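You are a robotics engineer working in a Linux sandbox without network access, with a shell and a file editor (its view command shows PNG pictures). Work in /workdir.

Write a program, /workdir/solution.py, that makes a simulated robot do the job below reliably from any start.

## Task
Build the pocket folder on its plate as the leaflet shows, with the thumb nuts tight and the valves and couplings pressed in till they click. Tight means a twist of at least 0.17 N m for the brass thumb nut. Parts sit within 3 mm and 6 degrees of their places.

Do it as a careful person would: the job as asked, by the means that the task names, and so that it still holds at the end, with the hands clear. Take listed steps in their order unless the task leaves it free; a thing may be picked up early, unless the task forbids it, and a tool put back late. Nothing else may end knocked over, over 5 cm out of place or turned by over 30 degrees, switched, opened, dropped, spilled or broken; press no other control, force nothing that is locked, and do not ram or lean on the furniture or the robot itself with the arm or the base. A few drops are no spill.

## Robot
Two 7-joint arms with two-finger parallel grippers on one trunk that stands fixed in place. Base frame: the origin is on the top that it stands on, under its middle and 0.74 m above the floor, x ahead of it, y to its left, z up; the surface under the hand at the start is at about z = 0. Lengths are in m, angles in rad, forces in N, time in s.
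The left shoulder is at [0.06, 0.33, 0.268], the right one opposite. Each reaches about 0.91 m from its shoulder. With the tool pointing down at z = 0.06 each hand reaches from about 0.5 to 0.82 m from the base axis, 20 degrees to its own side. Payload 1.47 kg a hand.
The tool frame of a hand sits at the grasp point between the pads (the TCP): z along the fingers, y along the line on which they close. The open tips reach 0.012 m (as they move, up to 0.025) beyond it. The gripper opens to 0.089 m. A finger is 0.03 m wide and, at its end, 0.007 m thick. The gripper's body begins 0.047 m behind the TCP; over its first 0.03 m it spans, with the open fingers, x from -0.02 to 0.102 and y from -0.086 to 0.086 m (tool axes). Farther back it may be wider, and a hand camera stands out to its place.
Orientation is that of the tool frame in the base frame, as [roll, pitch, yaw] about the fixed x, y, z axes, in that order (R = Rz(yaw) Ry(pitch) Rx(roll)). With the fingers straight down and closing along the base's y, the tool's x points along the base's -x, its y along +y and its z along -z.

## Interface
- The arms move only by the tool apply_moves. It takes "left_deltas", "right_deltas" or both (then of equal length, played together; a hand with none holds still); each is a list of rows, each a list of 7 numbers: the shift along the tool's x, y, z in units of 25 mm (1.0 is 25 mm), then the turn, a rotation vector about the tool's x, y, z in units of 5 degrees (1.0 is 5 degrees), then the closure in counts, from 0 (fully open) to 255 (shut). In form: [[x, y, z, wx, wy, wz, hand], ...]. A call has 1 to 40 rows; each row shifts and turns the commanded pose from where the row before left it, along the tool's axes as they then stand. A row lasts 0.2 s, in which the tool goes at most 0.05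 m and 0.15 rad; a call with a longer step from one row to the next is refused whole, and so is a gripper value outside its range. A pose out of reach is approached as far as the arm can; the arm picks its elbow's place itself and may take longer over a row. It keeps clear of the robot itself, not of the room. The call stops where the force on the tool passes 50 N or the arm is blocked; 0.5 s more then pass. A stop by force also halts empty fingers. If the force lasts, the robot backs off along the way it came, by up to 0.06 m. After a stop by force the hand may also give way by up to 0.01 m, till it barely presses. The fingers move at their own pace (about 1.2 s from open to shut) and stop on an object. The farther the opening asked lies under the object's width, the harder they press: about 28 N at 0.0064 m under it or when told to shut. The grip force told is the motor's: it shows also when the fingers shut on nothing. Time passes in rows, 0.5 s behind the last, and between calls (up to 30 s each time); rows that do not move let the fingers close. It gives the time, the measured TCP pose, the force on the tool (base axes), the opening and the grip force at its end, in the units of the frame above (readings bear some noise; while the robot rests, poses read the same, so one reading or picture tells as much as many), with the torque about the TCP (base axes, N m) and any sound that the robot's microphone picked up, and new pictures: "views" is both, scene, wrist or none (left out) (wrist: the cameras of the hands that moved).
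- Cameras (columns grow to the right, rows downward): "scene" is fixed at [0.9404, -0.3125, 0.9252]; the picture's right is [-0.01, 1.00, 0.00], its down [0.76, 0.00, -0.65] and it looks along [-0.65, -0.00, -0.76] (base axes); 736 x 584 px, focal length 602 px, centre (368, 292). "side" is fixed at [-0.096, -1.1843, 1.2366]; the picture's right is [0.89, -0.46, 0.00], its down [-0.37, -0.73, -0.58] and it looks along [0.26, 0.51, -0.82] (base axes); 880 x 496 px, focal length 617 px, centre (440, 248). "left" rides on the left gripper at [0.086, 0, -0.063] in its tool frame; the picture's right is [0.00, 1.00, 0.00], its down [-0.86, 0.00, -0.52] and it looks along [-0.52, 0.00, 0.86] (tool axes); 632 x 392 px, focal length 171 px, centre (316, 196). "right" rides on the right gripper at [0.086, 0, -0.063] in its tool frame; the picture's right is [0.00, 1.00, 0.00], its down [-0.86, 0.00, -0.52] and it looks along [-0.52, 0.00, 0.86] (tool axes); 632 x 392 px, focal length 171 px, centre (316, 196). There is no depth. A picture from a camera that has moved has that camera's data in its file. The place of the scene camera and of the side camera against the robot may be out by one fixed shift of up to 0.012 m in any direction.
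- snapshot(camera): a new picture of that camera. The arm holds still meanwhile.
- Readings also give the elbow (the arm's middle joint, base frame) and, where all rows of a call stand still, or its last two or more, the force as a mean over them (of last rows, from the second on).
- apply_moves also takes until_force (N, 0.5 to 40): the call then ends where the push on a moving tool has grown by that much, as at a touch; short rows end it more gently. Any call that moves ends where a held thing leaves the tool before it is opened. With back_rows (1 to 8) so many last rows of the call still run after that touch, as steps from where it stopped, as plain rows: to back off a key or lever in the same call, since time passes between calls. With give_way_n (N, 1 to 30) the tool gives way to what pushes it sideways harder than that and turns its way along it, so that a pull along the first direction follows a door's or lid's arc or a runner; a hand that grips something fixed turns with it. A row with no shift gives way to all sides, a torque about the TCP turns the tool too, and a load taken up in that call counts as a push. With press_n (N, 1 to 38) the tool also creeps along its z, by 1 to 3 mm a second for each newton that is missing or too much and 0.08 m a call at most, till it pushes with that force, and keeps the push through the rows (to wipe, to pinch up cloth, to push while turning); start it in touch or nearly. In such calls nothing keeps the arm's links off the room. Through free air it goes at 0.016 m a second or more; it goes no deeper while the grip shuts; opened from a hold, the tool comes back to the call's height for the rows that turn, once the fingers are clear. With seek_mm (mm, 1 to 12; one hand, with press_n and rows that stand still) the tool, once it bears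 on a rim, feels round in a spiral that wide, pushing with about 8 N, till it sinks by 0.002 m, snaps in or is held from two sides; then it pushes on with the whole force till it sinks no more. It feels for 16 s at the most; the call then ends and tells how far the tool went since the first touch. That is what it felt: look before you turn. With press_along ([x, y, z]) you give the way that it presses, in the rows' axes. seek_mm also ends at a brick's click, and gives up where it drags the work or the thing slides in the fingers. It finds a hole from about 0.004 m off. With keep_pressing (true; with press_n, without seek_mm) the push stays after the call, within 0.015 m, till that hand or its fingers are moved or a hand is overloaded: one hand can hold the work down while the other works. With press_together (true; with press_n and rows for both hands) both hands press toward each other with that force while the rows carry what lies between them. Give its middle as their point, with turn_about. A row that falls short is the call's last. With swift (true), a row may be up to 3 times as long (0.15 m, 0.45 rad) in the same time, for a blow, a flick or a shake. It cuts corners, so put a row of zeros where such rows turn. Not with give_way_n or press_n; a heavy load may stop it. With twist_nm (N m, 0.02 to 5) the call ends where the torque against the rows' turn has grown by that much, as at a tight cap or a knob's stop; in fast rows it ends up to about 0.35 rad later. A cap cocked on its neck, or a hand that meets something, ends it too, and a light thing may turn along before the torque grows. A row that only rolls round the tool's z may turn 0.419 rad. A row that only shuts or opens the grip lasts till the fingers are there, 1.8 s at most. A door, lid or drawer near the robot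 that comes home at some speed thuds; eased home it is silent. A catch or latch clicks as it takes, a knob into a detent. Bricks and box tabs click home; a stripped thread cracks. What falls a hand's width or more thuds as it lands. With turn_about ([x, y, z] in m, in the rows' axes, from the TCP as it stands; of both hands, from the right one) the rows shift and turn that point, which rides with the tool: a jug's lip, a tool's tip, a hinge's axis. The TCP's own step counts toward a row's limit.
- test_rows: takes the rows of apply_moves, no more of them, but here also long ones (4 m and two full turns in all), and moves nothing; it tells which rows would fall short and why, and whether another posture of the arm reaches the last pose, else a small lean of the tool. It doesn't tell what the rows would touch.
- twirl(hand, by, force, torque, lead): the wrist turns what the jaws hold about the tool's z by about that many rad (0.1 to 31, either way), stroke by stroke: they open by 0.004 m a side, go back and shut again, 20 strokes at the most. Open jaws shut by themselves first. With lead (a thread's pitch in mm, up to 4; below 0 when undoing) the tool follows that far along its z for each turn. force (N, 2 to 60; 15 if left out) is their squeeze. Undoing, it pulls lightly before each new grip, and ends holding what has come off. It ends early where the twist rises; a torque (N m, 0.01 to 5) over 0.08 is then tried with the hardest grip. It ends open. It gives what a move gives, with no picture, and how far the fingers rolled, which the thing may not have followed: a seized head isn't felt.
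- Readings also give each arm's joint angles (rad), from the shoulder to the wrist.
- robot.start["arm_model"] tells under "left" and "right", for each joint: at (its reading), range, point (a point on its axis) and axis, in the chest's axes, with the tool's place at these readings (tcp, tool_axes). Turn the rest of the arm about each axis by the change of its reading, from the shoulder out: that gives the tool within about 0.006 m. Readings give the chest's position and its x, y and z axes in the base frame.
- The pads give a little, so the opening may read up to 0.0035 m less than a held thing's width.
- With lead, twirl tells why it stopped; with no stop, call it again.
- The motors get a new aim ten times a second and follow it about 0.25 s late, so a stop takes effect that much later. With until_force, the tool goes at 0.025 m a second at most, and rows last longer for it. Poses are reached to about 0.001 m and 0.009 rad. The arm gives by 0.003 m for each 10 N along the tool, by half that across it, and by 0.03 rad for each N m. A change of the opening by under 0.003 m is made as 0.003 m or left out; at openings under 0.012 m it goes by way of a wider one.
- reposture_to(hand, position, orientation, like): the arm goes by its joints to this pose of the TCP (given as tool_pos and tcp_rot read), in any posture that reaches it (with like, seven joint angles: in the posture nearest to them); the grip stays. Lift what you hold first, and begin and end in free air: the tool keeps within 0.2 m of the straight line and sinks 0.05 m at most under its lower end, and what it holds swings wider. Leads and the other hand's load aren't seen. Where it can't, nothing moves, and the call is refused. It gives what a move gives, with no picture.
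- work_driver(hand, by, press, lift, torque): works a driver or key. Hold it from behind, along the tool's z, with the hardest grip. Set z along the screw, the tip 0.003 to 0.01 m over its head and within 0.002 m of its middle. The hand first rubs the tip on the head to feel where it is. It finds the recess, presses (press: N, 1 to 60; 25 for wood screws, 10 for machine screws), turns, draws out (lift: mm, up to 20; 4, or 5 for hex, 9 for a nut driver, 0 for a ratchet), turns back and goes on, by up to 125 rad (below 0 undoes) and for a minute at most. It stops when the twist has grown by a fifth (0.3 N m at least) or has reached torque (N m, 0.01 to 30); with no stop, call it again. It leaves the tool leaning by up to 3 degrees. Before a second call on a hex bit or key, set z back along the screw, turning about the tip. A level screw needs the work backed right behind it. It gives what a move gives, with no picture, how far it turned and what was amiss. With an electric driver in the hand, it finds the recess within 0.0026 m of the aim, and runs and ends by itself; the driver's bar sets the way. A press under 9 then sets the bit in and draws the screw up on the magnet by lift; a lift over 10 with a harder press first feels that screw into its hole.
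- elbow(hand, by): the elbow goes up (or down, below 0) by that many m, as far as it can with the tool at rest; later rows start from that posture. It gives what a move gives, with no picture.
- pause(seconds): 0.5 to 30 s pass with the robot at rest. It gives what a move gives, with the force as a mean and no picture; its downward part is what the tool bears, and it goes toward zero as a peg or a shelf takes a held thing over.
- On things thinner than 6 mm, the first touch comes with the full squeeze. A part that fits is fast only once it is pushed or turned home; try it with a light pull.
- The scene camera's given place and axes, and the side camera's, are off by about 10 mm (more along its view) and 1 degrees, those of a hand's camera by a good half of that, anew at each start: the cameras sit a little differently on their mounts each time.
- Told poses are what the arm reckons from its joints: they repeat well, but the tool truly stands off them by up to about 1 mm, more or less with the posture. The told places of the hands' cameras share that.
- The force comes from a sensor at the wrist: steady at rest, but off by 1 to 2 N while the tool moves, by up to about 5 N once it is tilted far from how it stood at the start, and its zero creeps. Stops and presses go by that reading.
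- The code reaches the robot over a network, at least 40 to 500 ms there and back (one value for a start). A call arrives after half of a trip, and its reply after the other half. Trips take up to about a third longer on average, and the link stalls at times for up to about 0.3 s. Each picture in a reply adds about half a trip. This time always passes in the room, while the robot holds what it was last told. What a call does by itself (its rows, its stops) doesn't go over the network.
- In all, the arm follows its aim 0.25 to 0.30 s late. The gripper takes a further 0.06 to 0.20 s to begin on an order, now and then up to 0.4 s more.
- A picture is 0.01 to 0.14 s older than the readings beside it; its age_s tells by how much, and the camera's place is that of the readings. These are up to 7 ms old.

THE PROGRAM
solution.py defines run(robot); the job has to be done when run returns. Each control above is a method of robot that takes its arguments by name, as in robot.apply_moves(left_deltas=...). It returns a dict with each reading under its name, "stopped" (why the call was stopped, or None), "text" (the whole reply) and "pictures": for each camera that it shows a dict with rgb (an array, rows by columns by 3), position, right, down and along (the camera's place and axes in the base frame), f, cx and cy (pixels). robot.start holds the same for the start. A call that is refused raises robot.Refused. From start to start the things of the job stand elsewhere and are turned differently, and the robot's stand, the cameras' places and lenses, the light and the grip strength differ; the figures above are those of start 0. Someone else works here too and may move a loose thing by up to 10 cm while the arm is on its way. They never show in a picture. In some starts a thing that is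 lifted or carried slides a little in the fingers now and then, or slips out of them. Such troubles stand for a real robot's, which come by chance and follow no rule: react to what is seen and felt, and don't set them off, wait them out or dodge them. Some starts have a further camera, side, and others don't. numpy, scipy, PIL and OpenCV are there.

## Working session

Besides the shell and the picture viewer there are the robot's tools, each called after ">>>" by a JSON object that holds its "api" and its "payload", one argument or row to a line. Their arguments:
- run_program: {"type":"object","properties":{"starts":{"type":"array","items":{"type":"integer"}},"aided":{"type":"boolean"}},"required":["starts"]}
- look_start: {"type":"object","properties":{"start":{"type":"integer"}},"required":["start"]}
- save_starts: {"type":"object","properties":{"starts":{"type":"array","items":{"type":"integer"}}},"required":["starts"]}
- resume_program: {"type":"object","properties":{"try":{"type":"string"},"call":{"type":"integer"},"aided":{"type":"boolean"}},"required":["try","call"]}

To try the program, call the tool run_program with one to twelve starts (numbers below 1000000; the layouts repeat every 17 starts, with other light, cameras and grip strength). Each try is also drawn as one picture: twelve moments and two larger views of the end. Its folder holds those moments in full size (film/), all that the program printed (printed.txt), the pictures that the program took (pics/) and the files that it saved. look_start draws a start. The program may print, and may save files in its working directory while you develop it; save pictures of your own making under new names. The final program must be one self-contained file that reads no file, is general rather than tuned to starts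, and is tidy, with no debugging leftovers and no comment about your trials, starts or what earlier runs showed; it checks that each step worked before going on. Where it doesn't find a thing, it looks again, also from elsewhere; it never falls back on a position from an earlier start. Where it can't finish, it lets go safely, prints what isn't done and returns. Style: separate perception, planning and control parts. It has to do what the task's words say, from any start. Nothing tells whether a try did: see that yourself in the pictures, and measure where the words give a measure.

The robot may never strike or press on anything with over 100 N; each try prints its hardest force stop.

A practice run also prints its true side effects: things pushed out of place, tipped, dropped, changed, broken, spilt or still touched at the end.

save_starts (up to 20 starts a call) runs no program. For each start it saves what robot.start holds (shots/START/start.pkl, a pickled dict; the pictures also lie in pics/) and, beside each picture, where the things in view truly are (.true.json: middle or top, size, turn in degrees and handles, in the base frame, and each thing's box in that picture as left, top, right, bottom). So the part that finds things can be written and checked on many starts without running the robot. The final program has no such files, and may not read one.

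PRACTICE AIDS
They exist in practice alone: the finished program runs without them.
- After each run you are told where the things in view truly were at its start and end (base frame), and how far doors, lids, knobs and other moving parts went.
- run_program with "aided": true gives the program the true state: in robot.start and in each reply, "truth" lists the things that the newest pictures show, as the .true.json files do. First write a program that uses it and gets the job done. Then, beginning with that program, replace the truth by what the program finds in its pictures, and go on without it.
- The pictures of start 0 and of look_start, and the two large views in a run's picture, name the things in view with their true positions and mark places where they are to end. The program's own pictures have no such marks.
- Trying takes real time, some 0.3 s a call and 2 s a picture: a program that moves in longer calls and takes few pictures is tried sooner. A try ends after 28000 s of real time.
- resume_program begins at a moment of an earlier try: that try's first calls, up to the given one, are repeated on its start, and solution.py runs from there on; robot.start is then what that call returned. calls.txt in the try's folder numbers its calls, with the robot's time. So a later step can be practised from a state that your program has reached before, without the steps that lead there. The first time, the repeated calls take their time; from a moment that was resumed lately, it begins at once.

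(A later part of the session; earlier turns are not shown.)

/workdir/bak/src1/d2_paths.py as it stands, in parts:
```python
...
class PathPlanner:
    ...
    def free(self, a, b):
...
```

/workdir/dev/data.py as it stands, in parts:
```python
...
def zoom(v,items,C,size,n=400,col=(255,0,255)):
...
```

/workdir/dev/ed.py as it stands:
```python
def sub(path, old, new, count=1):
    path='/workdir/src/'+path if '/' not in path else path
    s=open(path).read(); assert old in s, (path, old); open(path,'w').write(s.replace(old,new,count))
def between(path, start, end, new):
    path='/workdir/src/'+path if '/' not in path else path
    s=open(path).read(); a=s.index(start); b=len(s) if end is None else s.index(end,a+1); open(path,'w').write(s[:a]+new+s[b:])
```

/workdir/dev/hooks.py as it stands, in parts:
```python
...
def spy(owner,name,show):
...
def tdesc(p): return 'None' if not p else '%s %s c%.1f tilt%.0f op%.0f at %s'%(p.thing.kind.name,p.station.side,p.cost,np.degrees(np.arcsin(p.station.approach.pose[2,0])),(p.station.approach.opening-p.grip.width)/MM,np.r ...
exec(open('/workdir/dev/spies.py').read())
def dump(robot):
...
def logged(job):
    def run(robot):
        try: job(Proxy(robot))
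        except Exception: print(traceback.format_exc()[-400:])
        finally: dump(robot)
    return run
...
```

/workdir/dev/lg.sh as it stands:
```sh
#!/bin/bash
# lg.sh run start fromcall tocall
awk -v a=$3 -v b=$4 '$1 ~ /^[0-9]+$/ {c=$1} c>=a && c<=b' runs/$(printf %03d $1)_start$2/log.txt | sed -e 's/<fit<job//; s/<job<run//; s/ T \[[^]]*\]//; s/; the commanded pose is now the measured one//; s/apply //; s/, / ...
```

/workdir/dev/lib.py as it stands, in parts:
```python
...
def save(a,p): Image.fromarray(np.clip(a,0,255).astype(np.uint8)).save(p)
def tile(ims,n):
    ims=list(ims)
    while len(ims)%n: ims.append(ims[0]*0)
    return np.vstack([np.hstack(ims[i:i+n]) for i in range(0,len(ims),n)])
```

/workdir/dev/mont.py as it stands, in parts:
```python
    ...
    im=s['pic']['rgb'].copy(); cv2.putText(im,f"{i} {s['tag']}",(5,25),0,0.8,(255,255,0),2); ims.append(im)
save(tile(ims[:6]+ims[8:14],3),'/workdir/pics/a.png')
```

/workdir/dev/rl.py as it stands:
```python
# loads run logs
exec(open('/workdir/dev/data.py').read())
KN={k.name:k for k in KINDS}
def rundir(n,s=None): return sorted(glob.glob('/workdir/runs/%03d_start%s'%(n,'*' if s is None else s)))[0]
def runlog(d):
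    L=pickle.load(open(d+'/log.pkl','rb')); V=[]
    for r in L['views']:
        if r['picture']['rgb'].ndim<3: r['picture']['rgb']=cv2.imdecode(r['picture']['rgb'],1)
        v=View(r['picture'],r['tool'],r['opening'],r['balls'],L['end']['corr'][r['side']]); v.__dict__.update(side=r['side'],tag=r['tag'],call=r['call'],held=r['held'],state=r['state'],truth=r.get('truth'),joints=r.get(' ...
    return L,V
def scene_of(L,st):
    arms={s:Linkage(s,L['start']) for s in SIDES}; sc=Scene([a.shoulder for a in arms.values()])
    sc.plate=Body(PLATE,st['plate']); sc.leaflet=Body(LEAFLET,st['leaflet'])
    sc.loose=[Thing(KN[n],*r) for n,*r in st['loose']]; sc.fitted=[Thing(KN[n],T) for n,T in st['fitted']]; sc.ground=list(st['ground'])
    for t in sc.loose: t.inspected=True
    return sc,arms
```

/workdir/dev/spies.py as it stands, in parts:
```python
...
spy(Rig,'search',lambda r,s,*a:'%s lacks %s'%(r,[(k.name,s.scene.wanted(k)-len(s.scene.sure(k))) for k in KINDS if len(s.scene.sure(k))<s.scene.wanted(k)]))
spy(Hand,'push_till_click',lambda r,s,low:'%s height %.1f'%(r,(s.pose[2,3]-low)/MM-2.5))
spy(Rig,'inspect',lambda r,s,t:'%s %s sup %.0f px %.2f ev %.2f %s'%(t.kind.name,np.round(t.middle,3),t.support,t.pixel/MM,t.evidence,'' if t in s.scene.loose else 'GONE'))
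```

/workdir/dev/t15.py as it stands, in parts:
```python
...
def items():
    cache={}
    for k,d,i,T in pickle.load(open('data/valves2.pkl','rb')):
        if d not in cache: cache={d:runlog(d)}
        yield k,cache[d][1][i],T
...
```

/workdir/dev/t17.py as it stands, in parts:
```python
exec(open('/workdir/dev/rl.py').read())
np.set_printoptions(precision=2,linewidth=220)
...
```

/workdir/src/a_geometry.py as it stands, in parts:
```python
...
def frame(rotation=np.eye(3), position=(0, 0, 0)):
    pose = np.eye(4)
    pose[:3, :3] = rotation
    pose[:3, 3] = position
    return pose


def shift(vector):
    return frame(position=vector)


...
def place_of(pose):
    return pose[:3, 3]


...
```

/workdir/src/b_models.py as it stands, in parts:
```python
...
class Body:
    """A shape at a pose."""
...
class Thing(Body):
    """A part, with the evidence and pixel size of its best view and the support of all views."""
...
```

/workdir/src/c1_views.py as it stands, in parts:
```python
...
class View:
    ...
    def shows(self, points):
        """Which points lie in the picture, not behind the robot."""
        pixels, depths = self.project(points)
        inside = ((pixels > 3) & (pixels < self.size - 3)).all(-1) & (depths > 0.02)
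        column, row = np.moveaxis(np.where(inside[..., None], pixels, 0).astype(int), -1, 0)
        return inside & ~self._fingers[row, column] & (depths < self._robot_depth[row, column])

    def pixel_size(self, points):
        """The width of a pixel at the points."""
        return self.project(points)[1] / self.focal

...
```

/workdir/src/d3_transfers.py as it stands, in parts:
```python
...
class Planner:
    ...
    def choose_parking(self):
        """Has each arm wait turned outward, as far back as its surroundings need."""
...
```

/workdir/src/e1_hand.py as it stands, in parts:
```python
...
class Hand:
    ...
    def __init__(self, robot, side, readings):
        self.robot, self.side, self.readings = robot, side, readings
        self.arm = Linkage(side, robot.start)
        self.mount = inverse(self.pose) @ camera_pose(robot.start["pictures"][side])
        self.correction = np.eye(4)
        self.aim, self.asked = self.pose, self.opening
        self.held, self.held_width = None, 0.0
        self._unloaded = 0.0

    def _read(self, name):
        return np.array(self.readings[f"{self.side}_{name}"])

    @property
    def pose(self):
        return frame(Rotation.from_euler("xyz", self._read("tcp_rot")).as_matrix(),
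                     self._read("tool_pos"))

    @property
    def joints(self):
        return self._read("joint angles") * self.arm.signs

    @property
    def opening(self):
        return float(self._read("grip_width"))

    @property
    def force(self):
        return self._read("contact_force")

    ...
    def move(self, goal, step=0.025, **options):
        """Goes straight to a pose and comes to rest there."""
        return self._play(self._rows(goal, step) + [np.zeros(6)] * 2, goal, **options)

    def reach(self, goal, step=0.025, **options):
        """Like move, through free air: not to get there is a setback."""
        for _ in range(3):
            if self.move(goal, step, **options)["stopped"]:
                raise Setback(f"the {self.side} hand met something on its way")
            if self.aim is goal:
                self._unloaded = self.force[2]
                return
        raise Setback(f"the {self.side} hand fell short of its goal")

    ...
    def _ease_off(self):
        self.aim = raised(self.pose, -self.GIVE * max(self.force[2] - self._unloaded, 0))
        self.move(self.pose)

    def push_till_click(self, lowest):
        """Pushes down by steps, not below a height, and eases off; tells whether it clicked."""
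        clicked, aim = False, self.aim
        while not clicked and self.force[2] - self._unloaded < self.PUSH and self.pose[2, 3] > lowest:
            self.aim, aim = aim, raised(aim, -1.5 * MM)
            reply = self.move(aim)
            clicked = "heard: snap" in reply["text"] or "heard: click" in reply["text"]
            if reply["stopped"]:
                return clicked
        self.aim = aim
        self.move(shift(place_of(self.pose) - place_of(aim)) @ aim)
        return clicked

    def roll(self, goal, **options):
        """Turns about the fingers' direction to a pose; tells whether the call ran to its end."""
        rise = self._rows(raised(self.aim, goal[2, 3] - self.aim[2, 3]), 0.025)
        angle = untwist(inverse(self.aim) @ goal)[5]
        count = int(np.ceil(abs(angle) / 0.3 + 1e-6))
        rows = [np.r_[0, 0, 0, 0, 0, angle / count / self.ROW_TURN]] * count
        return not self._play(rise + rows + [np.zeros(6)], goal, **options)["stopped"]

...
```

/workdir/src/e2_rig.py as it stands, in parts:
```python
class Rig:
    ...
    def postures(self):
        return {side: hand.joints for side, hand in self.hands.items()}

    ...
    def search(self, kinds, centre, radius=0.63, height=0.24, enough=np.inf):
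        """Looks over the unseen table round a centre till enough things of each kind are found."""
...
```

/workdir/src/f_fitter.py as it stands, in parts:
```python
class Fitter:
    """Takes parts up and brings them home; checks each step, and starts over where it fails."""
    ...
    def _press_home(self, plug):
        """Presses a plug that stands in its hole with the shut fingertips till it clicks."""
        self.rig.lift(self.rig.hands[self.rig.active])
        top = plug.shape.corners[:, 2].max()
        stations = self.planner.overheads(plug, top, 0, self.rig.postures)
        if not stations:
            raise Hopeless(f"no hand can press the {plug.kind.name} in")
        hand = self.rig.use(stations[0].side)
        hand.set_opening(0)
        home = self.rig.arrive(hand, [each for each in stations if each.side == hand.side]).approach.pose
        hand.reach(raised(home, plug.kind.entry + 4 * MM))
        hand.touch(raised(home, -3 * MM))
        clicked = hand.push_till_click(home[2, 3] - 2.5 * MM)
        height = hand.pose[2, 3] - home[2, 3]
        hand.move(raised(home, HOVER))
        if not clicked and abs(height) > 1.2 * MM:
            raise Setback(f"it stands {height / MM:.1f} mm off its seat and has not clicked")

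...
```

View /workdir/start0/pics/000_scene.png

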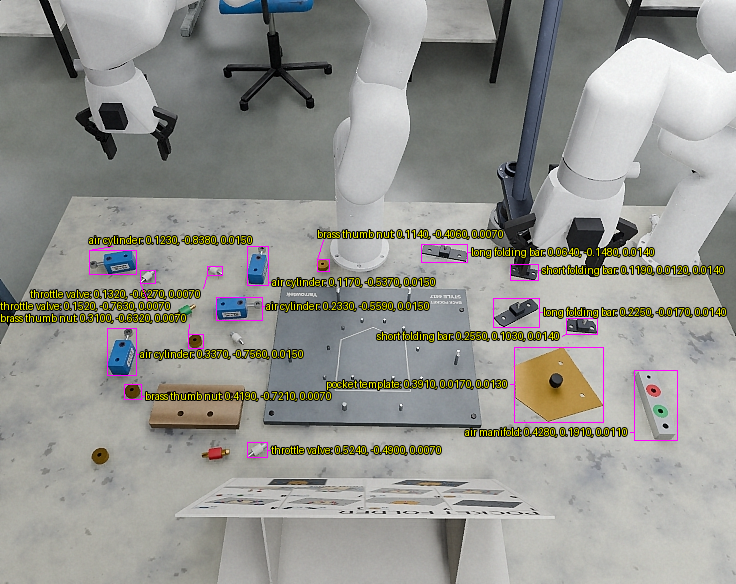

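```bash
cd /workdir && sed -n 140,195p runs/025_start46/log.txt | sed -e 's/<fit<job//; s/<job<run//; s/; the commanded pose is now the measured one//; s/apply //; s/, /,/g' | cut -c1-200; echo; sed -n 445,480p runs/025_start44/log.txt | sed -e 's/<fit<job//; s/<job<run//; s/; the commanded pose is now the measured one//; s/apply //; s/, /,/g' | cut -c1-200
```

```text
111 224s l repos travel<park<use [ 60.  699.9 380.4] F [0.0,-0.1,0.2] T [0.01,0.01,-0.02] w 0.0363 q [-1.342,-0.356,-0.178,1.953,-0.065,1.539,0.065]
112 226s r set_opening<_take<fit [  59.9 -699.2  379.5] F [0.2,-0.3,0.1] T [0.05,0.02,0.01] w 0.0265
113 229s r repos travel<arrive<_take [ 522.8 -348.   261.4] F [0.3,0.0,0.2] T [-0.02,0.0,0.04] w 0.0265 q [-0.726,0.511,0.482,1.485,0.457,1.836,-2.028]
114 231s r repos travel<arrive<_take [ 513.8 -178.9  112.7] F [0.0,-0.3,0.5] T [-0.02,-0.05,-0.01] w 0.0265 q [-0.45,0.764,0.56,1.623,0.398,1.51,-2.344]
115 232s r reach<arrive<_take [ 513.4 -179.1   58.4] F [0.1,-0.2,0.1] T [-0.01,-0.02,0.01] w 0.0265
116 snap right _take<fit view 25
   # confirm True ev 0.57 sup 120 [ 0.4673 -0.1251  0.007 ] cpu 1.7
117 235s r reach<_take<fit [ 516.1 -175.9   58.9] F [0.2,-0.4,0.2] T [0.02,-0.01,0.01] w 0.0265
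118 239s r reach<_take<fit [ 480.4 -139.8   28.1] F [0.4,-0.1,0.0] T [0.01,0.04,0.05] w 0.0265
119 241s r set_opening<squeeze<grasp [ 480.4 -139.8   28. ] F [0.4,-0.4,0.1] T [0.04,0.04,0.03] w 0.014
120 242s r reach<_take<fit [ 516.2 -175.7   59.4] F [0.2,-0.1,-0.3] T [0.03,0.01,0.04] w 0.014
121 244s r lift<_take<fit [ 516.3 -176.1  113.1] F [0.4,0.1,0.0] T [-0.02,0.01,0.06] w 0.014
122 249s r repos travel<arrive<_bring [406.8 164.4 118.9] F [0.6,-0.3,0.2] T [0.03,0.06,0.03] w 0.014 q [0.44,0.588,0.515,1.679,0.035,0.887,0.674]
123 252s r repos travel<arrive<_bring [357.4 396.2 122.3] F [0.0,-0.2,-0.2] T [0.04,0.0,0.03] w 0.014 q [0.986,0.937,0.243,1.171,0.159,0.562,2.489]
124 253s r reach<arrive<_bring [357.7 395.9 115. ] F [0.4,-0.1,-0.1] T [0.02,0.03,0.05] w 0.014
125 snap right _line_up<_install<fit view 26
   # measure_in_hand ev 0.57 (was 0.56) moved [-0.1  0.1 -0.2 -0.1 -0.1  0.1]
   # measure_seated ev 0.71 [-1.4 -0.1  0.  -0.  -0.  -0.4]
126 254s r reach<_line_up<_install [357.5 397.7  85.5] F [0.4,-0.2,-0.3] T [0.04,0.04,0.06] w 0.014
127 256s r touch<_lower<_insert [357.  397.4  76.4] F [0.4,-0.3,-0.9] T [0.0,0.04,0.06] w 0.014 stopped in row 7 (right hand): the force on the tool changed by as much as was asked; the commanded pose
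   # _lower height 6.5 off [ 0.1  0.3  6.5  0.2 -0.2 -0. ]
128 258s r bear_down<_insert<_install [357.5 399.9  75.3] F [-1.5,-2.3,7.9] T [0.16,0.12,0.1] w 0.014
129 259s r _ease_off<bear_down<_insert [357.6 399.8  75.2] F [-0.6,-1.0,5.8] T [0.16,0.11,0.1] w 0.014
130 261s r touch<_lower<_insert [357.3 398.8  75.1] F [0.2,-0.1,0.3] T [0.11,-0.03,0.02] w 0.014 stopped in row 4 (right hand): the force on the tool changed by as much as was asked; the commanded pos
   # _lower height 5.4 off [ 1.7 -0.1  5.4  0.1 -0.7  0. ]
131 262s r set_opening<let_go<_leave [357.3 397.5  74.8] F [0.4,-0.2,-0.1] T [0.04,0.05,0.06] w 0.0207
132 264s r _leave<_install<fit [357.3 397.8 120. ] F [0.5,-0.3,-0.1] T [0.06,0.05,0.05] w 0.0207
133 266s r repos travel<park<use [458.9 264.8 211.4] F [0.6,-0.4,0.4] T [0.04,0.08,0.05] w 0.0207 q [0.838,0.614,0.136,1.372,0.145,0.792,2.053]
134 267s r repos travel<park<use [ 666.1 -110.1  274.8] F [0.3,-0.8,0.0] T [0.13,0.03,0.05] w 0.0207 q [0.195,0.372,0.129,1.518,0.127,0.981,1.522]
135 269s r repos travel<park<use [ 597.  -489.2  324.6] F [0.4,-0.4,0.3] T [0.05,0.04,0.04] w 0.0207 q [-0.433,0.127,0.106,1.667,0.113,1.166,0.99]
136 272s r repos travel<park<use [  60.3 -700.   379.6] F [0.7,-0.4,0.0] T [0.07,0.1,0.02] w 0.0207 q [-1.768,-0.354,0.157,1.957,0.052,1.536,-0.058]
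137 274s l set_opening<_press_home<_install [ 59.9 700.2 379.9] F [0.0,0.1,0.2] T [0.0,0.02,-0.01] w 0.0
138 276s l repos travel<arrive<_press_home [356.2 417.5 136.6] F [0.3,-0.1,-0.3] T [0.01,0.05,-0.02] w 0.0 q [-0.312,-0.419,0.028,2.728,0.01,0.84,0.752]
139 277s l reach<arrive<_press_home [356.7 417.7 137. ] F [0.1,-0.1,0.0] T [0.02,0.01,-0.01] w 0.0
140 278s l reach<_press_home<_install [356.5 418.2 107.8] F [0.2,0.2,-0.1] T [-0.03,0.03,-0.01] w 0.0
141 280s l touch<_press_home<_install [356.9 418.   97.9] F [-0.2,-0.2,1.2] T [-0.03,0.03,-0.02] w 0.0 stopped in row 7 (left hand): the force on the tool changed by as much as was asked; the commande
142 281s l push_till_click<_press_home<_install [357.3 418.1  97.8] F [0.2,0.1,2.6] T [-0.01,0.01,-0.03] w 0.0
143 283s l push_till_click<_press_home<_install [357.4 418.5  97.7] F [-0.7,-1.2,6.9] T [-0.05,0.01,-0.02] w 0.0
144 284s l push_till_click<_press_home<_install [357.7 418.6  97.9] F [-0.7,0.1,8.6] T [-0.04,0.03,-0.02] w 0.0
145 285s l push_till_click<_press_home<_install [359.2 418.6  97.6] F [-0.7,-0.6,12.0] T [-0.01,0.04,-0.01] w 0.0
146 286s l push_till_click<_press_home<_install [359.8 418.8  97.4] F [-0.2,-0.8,14.0] T [-0.03,0.08,-0.02] w 0.0
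147 288s l push_till_click<_press_home<_install [360.  418.8  97.4] F [-0.6,-1.3,15.9] T [-0.03,0.09,-0.01] w 0.0
148 289s l push_till_click<_press_home<_install [360.4 418.9  97.2] F [-2.4,-1.9,20.1] T [-0.05,0.13,-0.01] w 0.0
149 290s l push_till_click<_press_home<_install [360.6 419.1  97.1] F [-2.4,-3.0,22.4] T [-0.09,0.13,-0.01] w 0.0
150 291s l push_till_click<_press_home<_install [360.7 419.3  97.1] F [-3.9,-3.6,25.1] T [-0.08,0.15,0.0] w 0.0
151 292s l push_till_click<_press_home<_install [361.2 419.2  97.2] F [-5.0,-2.2,29.2] T [-0.05,0.22,0.0] w 0.0
152 294s l push_till_click<_press_home<_install [361.5 419.3  96.9] F [-5.3,-2.4,31.0] T [-0.06,0.24,0.0] w 0.0
153 295s l push_till_click<_press_home<_install [361.8 419.5  96.8] F [-6.4,-4.1,35.2] T [-0.08,0.27,-0.01] w 0.0
154 296s l push_till_click<_press_home<_install [362.4 419.5  96.6] F [-6.8,-2.3,37.3] T [-0.05,0.28,0.01] w 0.0
155 297s l push_till_click<_press_home<_install [362.9 419.6  96.5] F [-7.9,-2.4,39.3] T [-0.07,0.3,0.01] w 0.0
156 299s l push_till_click<_press_home<_install [363.2 419.6  96.5] F [-8.1,-4.1,43.6] T [-0.09,0.33,0.0] w 0.0
157 300s l push_till_click<_press_home<_install [362.2 419.5  97.3] F [-1.8,-1.1,3.6] T [-0.05,0.08,-0.02] w 0.0
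   # push_till_click False height 5.0
158 301s l _press_home<_install<fit [355.7 418.3 137.5] F [0.1,0.0,-0.2] T [0.0,0.03,-0.02] w 0.0
PRINT valve: it stands 5.0 mm off its seat and has not clicked
159 304s l repos travel<look<look_at [378.4 381.4 101.4] F [0.1,0.2,0.0] T [-0.01,0.02,0.0] w 0.0 q [-1.389,-0.449,1.496,2.515,-0.014,0.969,2.135]

368 801s l lift<_take<fit [277.2 549.3 113.1] F [0.9,-0.3,-1.3] T [-0.07,0.07,-0.1] w 0.0175
369 804s l repos travel<arrive<_bring [392.2 286.5 148.3] F [0.5,0.1,-1.0] T [0.03,0.11,0.01] w 0.0175 q [-1.236,0.764,1.761,2.302,-0.871,1.63,-1.714]
370 806s l repos travel<arrive<_bring [380.  120.1 126.7] F [0.6,0.1,-1.1] T [-0.03,0.02,0.0] w 0.0175 q [-1.079,1.183,1.888,2.745,-1.693,1.424,-1.353]
371 807s l reach<arrive<_bring [380.  120.2 110. ] F [0.7,0.0,-1.0] T [-0.02,0.03,-0.01] w 0.0175
372 snap left _line_up<_install<fit view 48
   # measure_in_hand ev 0.56 (was 0.46) moved [-2.4  0.3 -0.5 -0.2  5.6  0.3]
   # measure_seated ev 0.76 [-0.4  0.   0.   0.   0.   0.1]
373 810s l reach<_line_up<_install [378.6 120.4  80.6] F [0.8,-0.3,-0.9] T [0.02,0.05,0.03] w 0.0175
374 812s l touch<_lower<_insert [378.4 120.1  74.4] F [0.5,-0.1,-0.8] T [0.0,0.02,0.02] w 0.0175 stopped in row 5 (left hand): the force on the tool changed by as much as was asked; the commanded pose
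   # _lower height 10.9 off [ 0.1 -0.1 10.9  0.2  0.2  0.1]
375 814s l bear_down<_insert<_install [378.3 119.6  68.5] F [-1.3,2.4,8.0] T [0.05,-0.08,0.05] w 0.0175
376 815s l _ease_off<bear_down<_insert [378.2 119.8  68.5] F [0.5,0.5,-0.3] T [-0.01,0.03,0.01] w 0.0175
377 817s l touch<_lower<_insert [378.3 119.7  68.5] F [0.2,1.0,0.0] T [-0.01,0.01,0.0] w 0.0175 stopped in row 3 (left hand): the force on the tool changed by as much as was asked; the commanded pose 
   # _lower height 5.2 off [ 0.2 -0.5  5.2  0.3 -0.2  0.2]
378 819s l set_opening<let_go<_leave [378.3 119.7  68.4] F [0.5,0.1,-0.6] T [-0.03,0.0,-0.01] w 0.0248
379 820s l _leave<_install<fit [379.  120.5 113.6] F [0.7,0.0,-0.8] T [-0.01,-0.01,0.0] w 0.0248
380 822s l set_opening<_press_home<_install [378.9 120.5 113.4] F [0.7,-0.1,-0.8] T [0.0,0.01,0.0] w 0.0
381 824s l repos travel<arrive<_press_home [420.3 117.9 174.2] F [0.5,-0.1,-1.0] T [0.02,-0.04,0.02] w 0.0 q [-1.012,1.042,1.96,2.67,-1.742,1.518,-1.126]
382 826s l repos travel<arrive<_press_home [395.7 133.9  88. ] F [0.6,0.1,-0.8] T [0.01,0.05,0.02] w 0.0 q [-0.703,0.593,1.539,2.423,-1.182,1.264,-1.236]
383 828s l repos travel<arrive<_press_home [443.5 101.4 140.7] F [0.7,0.2,-1.0] T [0.0,0.07,0.02] w 0.0 q [-0.358,0.234,1.107,2.171,-0.66,1.089,-1.344]
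384 830s l repos travel<arrive<_press_home [399.  119.9 137.4] F [0.9,0.0,-1.1] T [-0.01,0.14,-0.01] w 0.0 q [-0.234,-0.147,0.782,2.436,0.147,0.815,-1.651]
385 831s l reach<arrive<_press_home [399.1 119.8 137.3] F [0.9,0.0,-1.1] T [-0.01,0.14,-0.01] w 0.0
386 833s l reach<_press_home<_install [398.9 120.5 108.7] F [0.8,0.1,-1.1] T [-0.02,0.12,0.0] w 0.0
387 836s l touch<_press_home<_install [399.8 120.2  97.7] F [0.9,0.0,-0.6] T [0.0,0.1,-0.01] w 0.0 stopped in row 7 (left hand): the force on the tool changed by as much as was asked; the commanded po
388 837s l push_till_click<_press_home<_install [400.  120.1  97.7] F [0.6,0.2,1.5] T [0.02,0.12,0.01] w 0.0
389 839s l push_till_click<_press_home<_install [400.5 120.3  97.6] F [0.2,0.1,5.5] T [0.0,0.15,-0.01] w 0.0
390 840s l push_till_click<_press_home<_install [400.9 120.1  97.6] F [0.3,0.4,7.6] T [0.01,0.15,-0.01] w 0.0
391 842s l push_till_click<_press_home<_install [401.6 119.1  97.2] F [0.3,0.1,11.0] T [-0.01,0.17,-0.01] w 0.0
392 843s l push_till_click<_press_home<_install [401.9 118.7  96.7] F [0.4,0.2,12.4] T [0.0,0.21,0.01] w 0.0
393 845s l push_till_click<_press_home<_install [402.6 118.7  96.3] F [0.2,0.2,14.4] T [-0.01,0.2,0.0] w 0.0
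394 846s l push_till_click<_press_home<_install [403.4 118.4  95.9] F [0.1,0.3,16.6] T [0.01,0.2,0.01] w 0.0
395 848s l push_till_click<_press_home<_install [402.3 119.1  93.2] F [-0.9,0.9,15.0] T [0.02,0.23,0.0] w 0.0 heard: snap
396 850s l push_till_click<_press_home<_install [401.8 119.5  93.2] F [0.7,0.2,-0.2] T [-0.01,0.14,0.0] w 0.0
   # push_till_click True height 0.9
397 852s l _press_home<_install<fit [398.4 120.7 137.7] F [0.5,-0.2,-0.8] T [0.04,0.08,-0.01] w 0.0
   # search True lacks []
```

```bash
cd /workdir && for s in 43 44 45 47 48; do echo == $s; grep -n "_lower height\|push_till_click [TF]\|# _plan" runs/025_start$s/log.txt | grep -B4 "push_till" | cut -c1-120; done; W=190 dev/lg.sh 25 44 445 480
```

```text
== 43
211:   # _plan valve left c5.6 tilt58 op12 at [0.041 0.165 0.007] cpu 2.5
233:   # _lower height 8.7 off [ 0.5 -0.   8.7 -0.2  0.1 -0.2]
237:   # _lower height 7.8 off [-0.1 -0.3  7.8  0.1 -0.  -0.1]
241:   # _lower height 1.8 off [-0.6  0.7  1.8 -0.2 -0.5 -0.2]
276:   # push_till_click False height 4.2
--
622:   # _lower height 0.0 off [-0.   0.1  0.4  0.1  0.1 -0.2]
637:   # _plan valve right c5.5 tilt58 op12 at [0.039 0.161 0.007] cpu 2.1
660:   # _lower height -2.5 off [ 0.2  0.2 -2.5  0.   0.1 -0.1]
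664:   # _lower height -5.8 off [ 0.8  0.  -5.8  0.1 -0.  -0.1]
673:   # push_till_click False height -3.1
--
858:   # _plan red coupling right c6.3 tilt58 op12 at [ 0.44  -0.438  0.009] cpu 2.3
878:   # _lower height 8.5 off [ 0.4 -0.   8.5 -0.  -0.3  0. ]
882:   # _lower height 7.6 off [ 0.7  0.3  7.6  0.1 -0.2 -0.2]
886:   # _lower height 1.8 off [ 0.  -0.4  1.8  0.  -1.6 -2.5]
916:   # push_till_click False height 4.3
--
1119:   # _lower height 0.6 off [-0.6  0.3  0.3  0.   0.   0.2]
1130:   # _plan green coupling left c5.3 tilt58 op12 at [0.366 0.608 0.009] cpu 1.7
1151:   # _lower height 9.4 off [ 0.1 -0.4  9.4 -0.   0.1 -0.1]
1155:   # _lower height 6.8 off [ 0.6 -0.1  6.8 -0.1 -0.3 -0.2]
1179:   # push_till_click False height 4.5
== 44
423:   # _lower height -0.3 off [ 0.3 -1.  -0.1 -0.1 -0.   0.1]
434:   # _plan red coupling left c6.0 tilt58 op12 at [0.276 0.479 0.009] cpu 1.4
454:   # _lower height 10.9 off [ 0.1 -0.1 10.9  0.2  0.2  0.1]
458:   # _lower height 5.2 off [ 0.2 -0.5  5.2  0.3 -0.2  0.2]
478:   # push_till_click True height 0.9
--
531:   # _lower height 11.4 off [-0.8 -0.8 11.4 -0.1  0.1 -0. ]
535:   # _lower height 11.4 off [-0.9 -0.6 11.4  0.  -0.1 -0. ]
539:   # _lower height 9.2 off [ 2.3 -2.2  9.2  0.2 -0.2  1.9]
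543:   # _lower height 4.9 off [ 6.6 -0.7  4.9  0.3  0.2  4.3]
570:   # push_till_click False height 8.6
== 45
150:   # _lower height -0.1 off [ 0.2  0.7 -0.1 -0.   0.   0.2]
161:   # _plan valve right c5.2 tilt58 op12 at [ 0.191 -0.189  0.007]
183:   # _lower height 8.1 off [ 0.7 -0.5  8.1 -0.1 -0.1  0.2]
187:   # _lower height 4.9 off [ 1.7 -0.5  4.9 -0.2 -0.2 -0. ]
213:   # push_till_click False height 3.9
--
632:   # _plan red coupling left c6.2 tilt58 op12 at [0.202 0.685 0.009]
651:   # _lower height 9.3 off [-0.4  0.   9.3  0.  -0.1  0.4]
655:   # _lower height 8.3 off [-0.4 -0.2  8.3  0.  -0.4 -0.2]
659:   # _lower height 4.2 off [ 1.3 -3.2  4.2  1.  -0.8 -2.7]
683:   # push_till_click False height 3.7
--
891:   # _lower height 0.4 off [-0.4  0.5  0.4 -0.   0.   0.2]
902:   # _plan green coupling left c5.7 tilt58 op12 at [0.359 0.677 0.009] cpu 1.2
924:   # _lower height 7.7 off [-0.4  0.1  7.7 -0.1  0.2  0.2]
928:   # _lower height 4.9 off [ 0.2 -0.4  4.9 -0.1  0.   0. ]
950:   # push_till_click False height 5.5
== 47
150:   # _lower height 0.5 off [-1.8 -0.4  0.5  0.4 -0.8 -0.3]
161:   # _plan valve right c5.0 tilt58 op12 at [ 0.327 -0.369  0.007]
181:   # _lower height 8.0 off [-0.1 -0.4  8.  -0.   0.   0.2]
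185:   # _lower height 5.9 off [ 0.4 -1.   5.9 -0.  -0.1 -0.1]
216:   # push_till_click False height 5.3
--
611:   # _plan red coupling right c6.7 tilt58 op12 at [ 0.561 -0.401  0.009] cpu 2.1
631:   # _lower height 8.4 off [ 0.   0.5  8.4 -0.   0.1  0. ]
635:   # _lower height 7.3 off [ 0.5  1.   7.3  0.1 -0.3  0. ]
639:   # _lower height 1.7 off [-0.5 -0.1  1.7  0.1 -1.1 -3.3]
669:   # push_till_click False height 4.2
--
871:   # _plan green coupling right c7.3 tilt58 op12 at [ 0.439 -0.437  0.009] cpu 2.2
891:   # _lower height 9.2 off [ 0.6  0.4  9.2 -0.2 -0.1  0.1]
895:   # _lower height 9.1 off [ 0.5  0.4  9.1  0.2 -0.3 -0.2]
899:   # _lower height 6.8 off [-0.3 -1.3  6.8  0.5 -0.4 -1.5]
931:   # push_till_click False height 9.0
== 48
350:   # _lower height 0.2 off [-0.2 -0.4  0.2 -0.2  0.   0. ]
364:   # _plan valve left c4.8 tilt58 op12 at [ 0.16  -0.081  0.007] cpu 2.1
388:   # _lower height 7.7 off [-0.   0.2  7.7  0.3 -0.1 -0.1]
392:   # _lower height 5.6 off [-0.3 -0.   5.6  0.  -0.3 -0.1]
416:   # push_till_click False height 4.6
--
519:   # _plan red coupling left c6.1 tilt58 op12 at [0.241 0.69  0.009] cpu 1.6
538:   # _lower height 8.9 off [ 0.  -0.1  8.9 -0.   0.   0.1]
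542:   # _lower height 8.9 off [-0.6 -0.1  8.9 -0.   0.2  0.1]
546:   # _lower height 6.1 off [ 4.   2.8  6.1 -0.   0.1  0.3]
575:   # push_till_click False height -18.0
--
783:   # _plan green coupling right c6.3 tilt58 op12 at [0.04  0.168 0.009] cpu 2.0
793:   # _plan green coupling right c5.9 tilt58 op12 at [0.04  0.168 0.009]
819:   # _lower height 7.4 off [ 0.3  0.4  7.4  0.1 -0.4 -0.1]
823:   # _lower height 4.4 off [ 0.7  0.8  4.4  0.2 -0.2 -0.2]
855:   # push_till_click False height 4.1
445 981s l touch<_lower<_insert [410.8  65.3  70.2] F [-1.6,-1.5,0.4] w 0.0182 stopped in row 3 (left hand): the force on the tool changed by as much as was asked; the commanded pose now lie
   # _lower height 4.9 off [ 6.6 -0.7  4.9  0.3  0.2  4.3]
446 983s l set_opening<let_go<_leave [412.8  65.9  70. ] F [0.5,-0.2,-0.7] w 0.0248
447 984s l _leave<_install<fit [412.7  66.1 114.5] F [0.5,-0.4,-0.9] w 0.0248
448 986s l set_opening<_press_home<_install [412.7  66.  114.4] F [0.4,-0.3,-0.9] w 0.0
449 988s l repos travel<arrive<_press_home [399.6  80.2 136.6] F [0.5,-0.3,-1.1] w 0.0 q [0.342,-0.031,0.291,2.36,0.014,0.812,-0.949]
450 990s l reach<arrive<_press_home [399.6  79.9 136.6] F [0.5,-0.5,-1.1] w 0.0
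451 992s l reach<_press_home<_install [399.5  79.5 108.7] F [0.5,-0.3,-0.8] w 0.0
452 994s l touch<_press_home<_install [400.1  79.5 101.7] F [0.8,-0.4,-0.4] w 0.0 stopped in row 6 (left hand): the force on the tool changed by as much as was asked; the commanded pose now 
453 996s l push_till_click<_press_home<_install [400.2  79.4 101.6] F [0.7,-0.6,1.8] w 0.0
454 997s l push_till_click<_press_home<_install [400.8  79.1 101.7] F [1.0,-0.5,4.9] w 0.0
455 999s l push_till_click<_press_home<_install [401.   79.  101.7] F [0.5,-0.1,6.9] w 0.0
456 1000s l push_till_click<_press_home<_install [401.8  77.9 101.4] F [-0.6,-0.1,10.3] w 0.0
457 1002s l push_till_click<_press_home<_install [402.3  77.8 101.3] F [0.6,-0.6,11.4] w 0.0
458 1004s l push_till_click<_press_home<_install [402.4  77.6 101.5] F [-0.9,-0.2,15.4] w 0.0
459 1005s l push_till_click<_press_home<_install [402.8  77.2 101.5] F [-1.2,0.2,17.3] w 0.0
460 1007s l push_till_click<_press_home<_install [403.2  77.2 101.5] F [-1.7,-0.2,19.1] w 0.0
461 1008s l push_till_click<_press_home<_install [404.4  76.5 101.3] F [-0.8,0.5,22.1] w 0.0
462 1010s l push_till_click<_press_home<_install [404.7  76.2 101.3] F [-1.4,-0.2,23.8] w 0.0
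463 1012s l push_till_click<_press_home<_install [405.5  75.5 101.2] F [-0.6,-0.4,26.6] w 0.0
464 1013s l push_till_click<_press_home<_install [406.   75.  101.2] F [-0.9,-0.3,28.5] w 0.0
465 1015s l push_till_click<_press_home<_install [406.1  74.5 101.3] F [-1.5,-1.1,31.8] w 0.0
466 1016s l push_till_click<_press_home<_install [406.6  74.1 101.2] F [-0.4,-1.1,33.0] w 0.0
467 1018s l push_till_click<_press_home<_install [407.4  73.2 100.8] F [-1.0,-1.9,36.1] w 0.0
468 1019s l push_till_click<_press_home<_install [407.8  72.2 100.7] F [-1.2,-2.0,37.8] w 0.0
469 1021s l push_till_click<_press_home<_install [408.4  71.2 100.4] F [-1.4,-3.0,39.1] w 0.0
470 1022s l push_till_click<_press_home<_install [408.9  70.2 100.2] F [-1.6,-5.3,41.6] w 0.0
471 1024s l push_till_click<_press_home<_install [407.9  70.5 101. ] F [-0.5,-0.9,2.2] w 0.0
   # push_till_click False height 8.6
472 1026s l _press_home<_install<fit [399.   79.9 137.3] F [0.6,-0.5,-1.0] w 0.0
PRINT green coupling: it stands 8.6 mm off its seat and has not clicked
473 1029s l repos travel<look<look_at [435.7 101.6 102.2] F [0.8,-0.2,-1.2] w 0.0 q [0.086,0.344,0.286,2.016,0.349,1.173,-2.449]
474 1031s l look<look_at<recover [435.6 101.6 102.2] F [0.8,-0.3,-1.2] w 0.0
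475 snap left look<look_at<recover view 55
   # search True lacks [('cylinder',1),('green coupling',1)]
476 1035s l repos travel<look<look_at [316.  100.7 148.8] F [1.0,-0.3,-1.1] w 0.0 q [0.103,-0.089,0.349,2.396,0.506,1.204,-2.447]
477 1036s l look<look_at<search [316.8 100.8 148.4] F [1.0,-0.4,-1.1] w 0.0
478 snap left look<look_at<search view 56
479 1042s l repos travel<look<look_at [501.5 437.9 149. ] F [1.0,-0.5,-1.2] w 0.0 q [-0.627,0.382,0.258,1.798,0.237,1.41,-2.55]
480 1043s l look<look_at<search [501.4 436.1 148.9] F [0.5,-0.6,-1.2] w 0.0
```

```bash
cd /workdir && cat > dev/t19.py <<'E'
exec(open('/workdir/dev/rl.py').read())
import re
ims=[]
for s in (43,44,45,46,47,48):
    d=rundir(25,s); L,V=runlog(d); lines=open(d+'/log.txt').read().split('\n')
    for i,l in enumerate(lines):
        if 'has not clicked' in l:
            c=int(lines[i-1].split()[0]); pos=np.array([float(x) for x in re.search(r'\[([^\]]*)\]',lines[i-1]).group(1).split()])/1000
            C=np.r_[pos[:2],0.055]
            vs=sorted([v for v in V if v.call>c and v.call<c+60 and v.shows(C[None])[0]],key=lambda v:v.pixel_size(C))[:1]
            for v in vs:
                im=zoom(v,[],C,0.09,300); cv2.putText(im,'%d %d %s'%(s,v.call,l[6:45]),(2,12),0,0.38,(255,255,0),1); ims.append(im)
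save(tile(ims,5),'/workdir/pics/a.png')
E
OMP_NUM_THREADS=1 python dev/t19.py
```

```text
(no output)
```

View /workdir/pics/a.png

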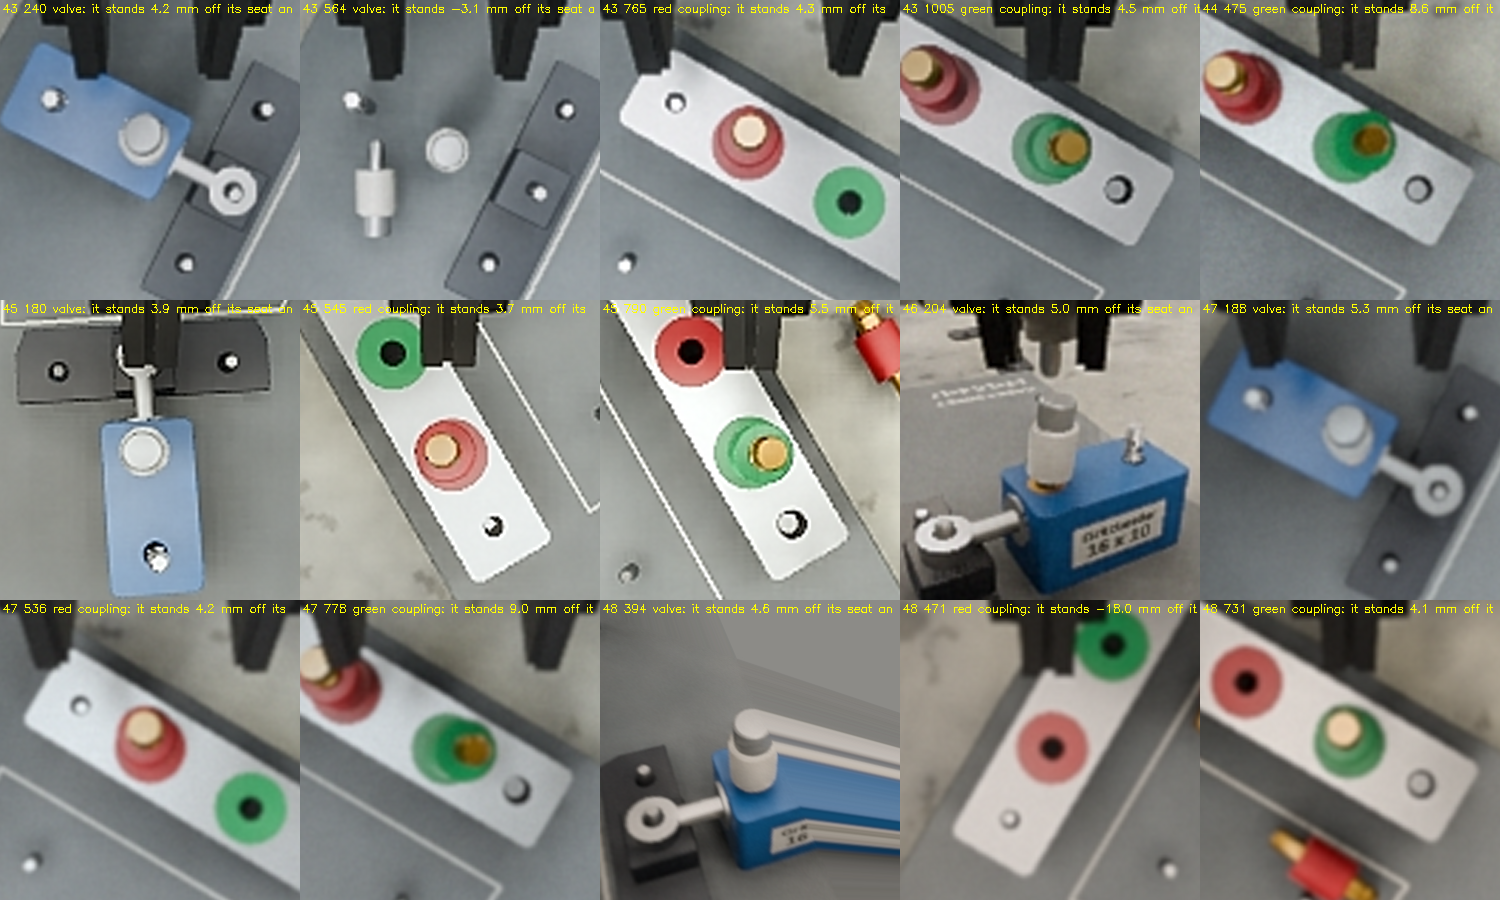

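```bash
cd /workdir && cat >> dev/hooks.py <<'E'
KN={k.name:k for k in KINDS}
def resumed(folder,call,body):
    """Rebuilds the rig as it was at a call of an earlier try, then runs body(rig,fitter)."""
    CALLS[0]=call
    def job(robot):
        L=pickle.load(open('/workdir/runs/%s/log.pkl'%folder,'rb')); st=[v['state'] for v in L['views'] if v['call']<=call][-1]; held=[v['held'] for v in L['views'] if v['call']<=call][-1]
        start={**L['start'],**robot.start}; start['arm_model']=L['start']['arm_model']; start['pictures']={}
        for s in SIDES:
            c=frame(Rotation.from_euler('xyz',start[s+'_tcp_rot']).as_matrix(),start[s+'_tool_pos'])@L['mount'][s]
            start['pictures'][s]=dict(right=c[:3,0],down=c[:3,1],along=c[:3,2],position=c[:3,3])
        robot.start=start; rig=Rig(robot); sc=rig.scene
        sc.plate=Body(PLATE,st['plate']); rig.planner.choose_parking(); sc.leaflet=Body(LEAFLET,st['leaflet'])
        sc.loose=[Thing(KN[n],*r) for n,*r in st['loose']]; sc.fitted=[Thing(KN[n],T) for n,T in st['fitted']]; sc.ground=list(st['ground'])
        for s,h in rig.hands.items(): h.correction=st['corr'][s]
        rig.active=max(SIDES,key=lambda s:np.abs(rig.postures[s]-rig.planner.parked[s]).max()); h=rig.hands[rig.active]
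        if held and start[h.side+'_gripper_force']>8 and h.opening>0.005: h.held=Thing(KN[held[0]],held[1]); h.held_width=h.opening; h.asked=h.opening-h.SQUEEZE
        body(rig,Fitter(rig))
    return logged(job)
E
python - <<'E'
exec(open('/workdir/dev/ed.py').read())
between('e1_hand.py','    def push_till_click','    def roll','''    def push(self, force, lowest):
        """Pushes straight down, up to a force and not below a height; tells whether it clicked.

        The arm gives way sideways under the load, so each step also steers it back.
        """
        line, aim, clicked = self.pose, self.aim, False
        while not clicked and self.load[2] < force and self.pose[2, 3] > lowest:
            line = shift(self.GIVE / 3 * self.load * (1, 1, 0)) @ line
            back = (place_of(line) - place_of(self.pose)) * (1, 1, 0)
            upright = line[:3, :3] @ self.pose[:3, :3].T
            self.aim, aim = aim, frame(upright @ aim[:3, :3], place_of(aim) + back - 1.5 * MM * Z)
            reply = self.move(aim)
            clicked = "heard: snap" in reply["text"] or "heard: click" in reply["text"]
            if reply["stopped"]:
                return clicked
        self.aim = aim
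        self.move(self.pose)
        return clicked

''')
sub('e1_hand.py','''    @property
    def load_pose(self):''','''    @property
    def load(self):
        """The force on the tool over what it read when it last stood free."""
        return self.force - self._unloaded

    @property
    def load_pose(self):''')
sub('e1_hand.py','self._unloaded = 0.0','self._unloaded = np.zeros(3)')
sub('e1_hand.py','self._unloaded = self.force[2]','self._unloaded = self.force')
sub('e1_hand.py','max(self.force[2] - self._unloaded, 0))','max(self.load[2], 0))')
sub('f_fitter.py','hand.push_till_click(home[2, 3] - 2.5 * MM)','hand.push(hand.PUSH, home[2, 3] - 2.5 * MM)')
sub('/workdir/dev/spies.py',"spy(Hand,'push_till_click',lambda r,s,low:","spy(Hand,'push',lambda r,s,f,low:")
E
cat > solution.py <<'E'
exec(open('/workdir/dev/hooks.py').read())
def body(rig,f):
    c=[t for t in rig.scene.fitted if t.kind is CYLINDER][0]
    f._press_home(Thing(VALVE,c.pose@VALVE_SEAT))
run=resumed('025_start46',132,body)
E
sed -n 128,136p runs/025_start46/calls.txt | cut -c1-200; grep -n "_leave<_install" runs/025_start4[3578]/log.txt | cut -c1-100
```

```text
128 258.0 s apply_moves
129 259.3 s apply_moves
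130 260.6 s apply_moves
131 262.2 s apply_moves
132 263.6 s apply_moves
133 265.9 s reposture_to
134 267.4 s reposture_to
135 269.0 s reposture_to
136 272.1 s reposture_to
runs/025_start43/log.txt:133:120 238s l apply _leave<_install<fit [357.3 183.8  89. ] F [-0.1, 0.0, 
runs/025_start43/log.txt:161:138 270s l apply _leave<_install<fit [355.6 232.7  94.3] F [-0.1, -0.3,
runs/025_start43/log.txt:243:200 389s l apply _leave<_install<fit [356.  196.4 115.7] F [0.0, -0.4, 
runs/025_start43/log.txt:666:550 1101s r apply _leave<_install<fit [370.1 204.1 109.4] F [0.7, -0.5,
runs/025_start43/log.txt:818:681 1377s l apply _leave<_install<fit [448.6  98.9  89.9] F [0.2, -0.4,
runs/025_start43/log.txt:888:731 1480s r apply _leave<_install<fit [428.7 120.2 111.3] F [0.7, 0.3, 
runs/025_start43/log.txt:1157:980 1975s l apply _leave<_install<fit [430.5  80.4 117.8] F [0.7, -0.4
runs/025_start45/log.txt:124:110 242s l apply _leave<_install<fit [357.3 283.4  89.5] F [0.8, 0.0, -
runs/025_start45/log.txt:152:128 277s l apply _leave<_install<fit [355.7 332.2  94.5] F [0.7, -0.3, 
runs/025_start45/log.txt:189:153 329s r apply _leave<_install<fit [358.3 295.9 120.6] F [-1.9, -0.3,
runs/025_start45/log.txt:594:473 1012s l apply _leave<_install<fit [448.6 199.4  89.5] F [0.6, -0.6,
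runs/025_start45/log.txt:661:520 1115s l apply _leave<_install<fit [459.5 233.5 114. ] F [0.1, -0.4,
runs/025_start45/log.txt:930:767 1665s l apply _leave<_install<fit [430.3 179.3 115.2] F [-0.7, -0.4
runs/025_start47/log.txt:116:104 232s l apply _leave<_install<fit [358.5 183.7  88.8] F [0.3, 1.1, 0
runs/025_start47/log.txt:152:129 284s r apply _leave<_install<fit [355.1 233.3  97.3] F [-0.2, 0.0, 
runs/025_start47/log.txt:187:152 326s r apply _leave<_install<fit [371.6 203.9 122.3] F [-0.4, -0.1,
runs/025_start47/log.txt:543:431 910s l apply _leave<_install<fit [449.2 100.2  90.3] F [0.1, 0.7, 0
runs/025_start47/log.txt:641:502 1061s r apply _leave<_install<fit [429.1 121.  112.8] F [0.0, 0.2, 
runs/025_start47/log.txt:901:741 1561s r apply _leave<_install<fit [427.8  77.7 116.5] F [-0.3, 0.7,
runs/025_start48/log.txt:156:144 342s l apply _leave<_install<fit [357.7 284.4  89. ] F [0.0, 0.0, 0
runs/025_start48/log.txt:188:165 385s l apply _leave<_install<fit [354.9 331.5  93.3] F [0.1, -0.4, 
runs/025_start48/log.txt:394:325 734s l apply _leave<_install<fit [374.1 306.6 120.9] F [0.3, 0.0, 0
runs/025_start48/log.txt:480:393 868s l apply _leave<_install<fit [448.3 199.3  89.6] F [0.4, -0.2, 
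runs/025_start48/log.txt:548:441 980s l apply _leave<_install<fit [459.1 195.6 118.6] F [0.5, -0.3, 
runs/025_start48/log.txt:825:695 1606s r apply _leave<_install<fit [428.4 180.1 115.7] F [1.1, 0.0, 
```

>>> {"api": "resume_program", "payload": {
  "try": "025_start46",
  "call": 132
}}

```text
start 46: the program ran to its end; ended at 294 s after 19 calls; force stops 0; side effects: none; picture: runs/026_start46/film.png
truly, at the start (base frame, m): pocket template middle [0.435, 0.56, 0.013], turned -38.0 degrees; long folding bar middle [0.018, 0.512, 0.014], turned -80.0 degrees; air cylinder middle [0.327, -0.171, 0.015], turned -8.0 degrees; short folding bar middle [0.246, 0.696, 0.014], turned 145.0 degrees; air cylinder middle [0.096, 0.0, 0.015], turned 9.0 degrees; short folding bar middle [0.119, 0.491, 0.014], turned 173.0 degrees; air cylinder middle [0.285, -0.065, 0.015], turned 86.0 degrees; long folding bar middle [0.529, 0.782, 0.014], turned 143.0 degrees; air cylinder middle [0.246, -0.181, 0.015], turned 40.0 degrees; air manifold middle [0.311, 0.815, 0.011], turned 65.0 degrees; brass thumb nut middle [0.397, -0.114, 0.007], turned 96.0 degrees; throttle valve middle [0.517, 0.058, 0.007], turned 57.0 degrees; brass thumb nut middle [0.106, 0.24, 0.007], turned 129.0 degrees; throttle valve middle [0.467, -0.125, 0.007], turned -38.0 degrees; brass thumb nut middle [0.176, -0.012, 0.007], turned -116.0 degrees; throttle valve middle [0.208, 0.03, 0.007], turned -143.0 degrees
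truly, at the end (base frame, m): pocket template middle [0.435, 0.56, 0.013], turned -38.0 degrees; long folding bar middle [0.018, 0.512, 0.014], turned -80.0 degrees; air cylinder middle [0.327, -0.171, 0.015], turned -8.0 degrees; short folding bar middle [0.246, 0.696, 0.014], turned 145.0 degrees; air cylinder middle [0.096, 0.0, 0.015], turned 9.0 degrees; short folding bar middle [0.119, 0.491, 0.014], turned 173.0 degrees; air cylinder middle [0.356, 0.419, 0.029], turned 3.0 degrees; long folding bar middle [0.358, 0.381, 0.028], turned 3.0 degrees; air cylinder middle [0.246, -0.181, 0.015], turned 40.0 degrees; air manifold middle [0.311, 0.815, 0.011], turned 65.0 degrees; brass thumb nut middle [0.397, -0.114, 0.007], turned 96.0 degrees; throttle valve middle [0.517, 0.058, 0.007], turned 57.0 degrees; brass thumb nut middle [0.106, 0.24, 0.007], turned 129.0 degrees; throttle valve middle [0.356, 0.417, 0.051], turned -88.0 degrees; brass thumb nut middle [0.176, -0.012, 0.007], turned -116.0 degrees; throttle valve middle [0.208, 0.03, 0.007], turned -143.0 degrees
[151] fitted 2, clock 294 cpu 1 real 209 views 0
```

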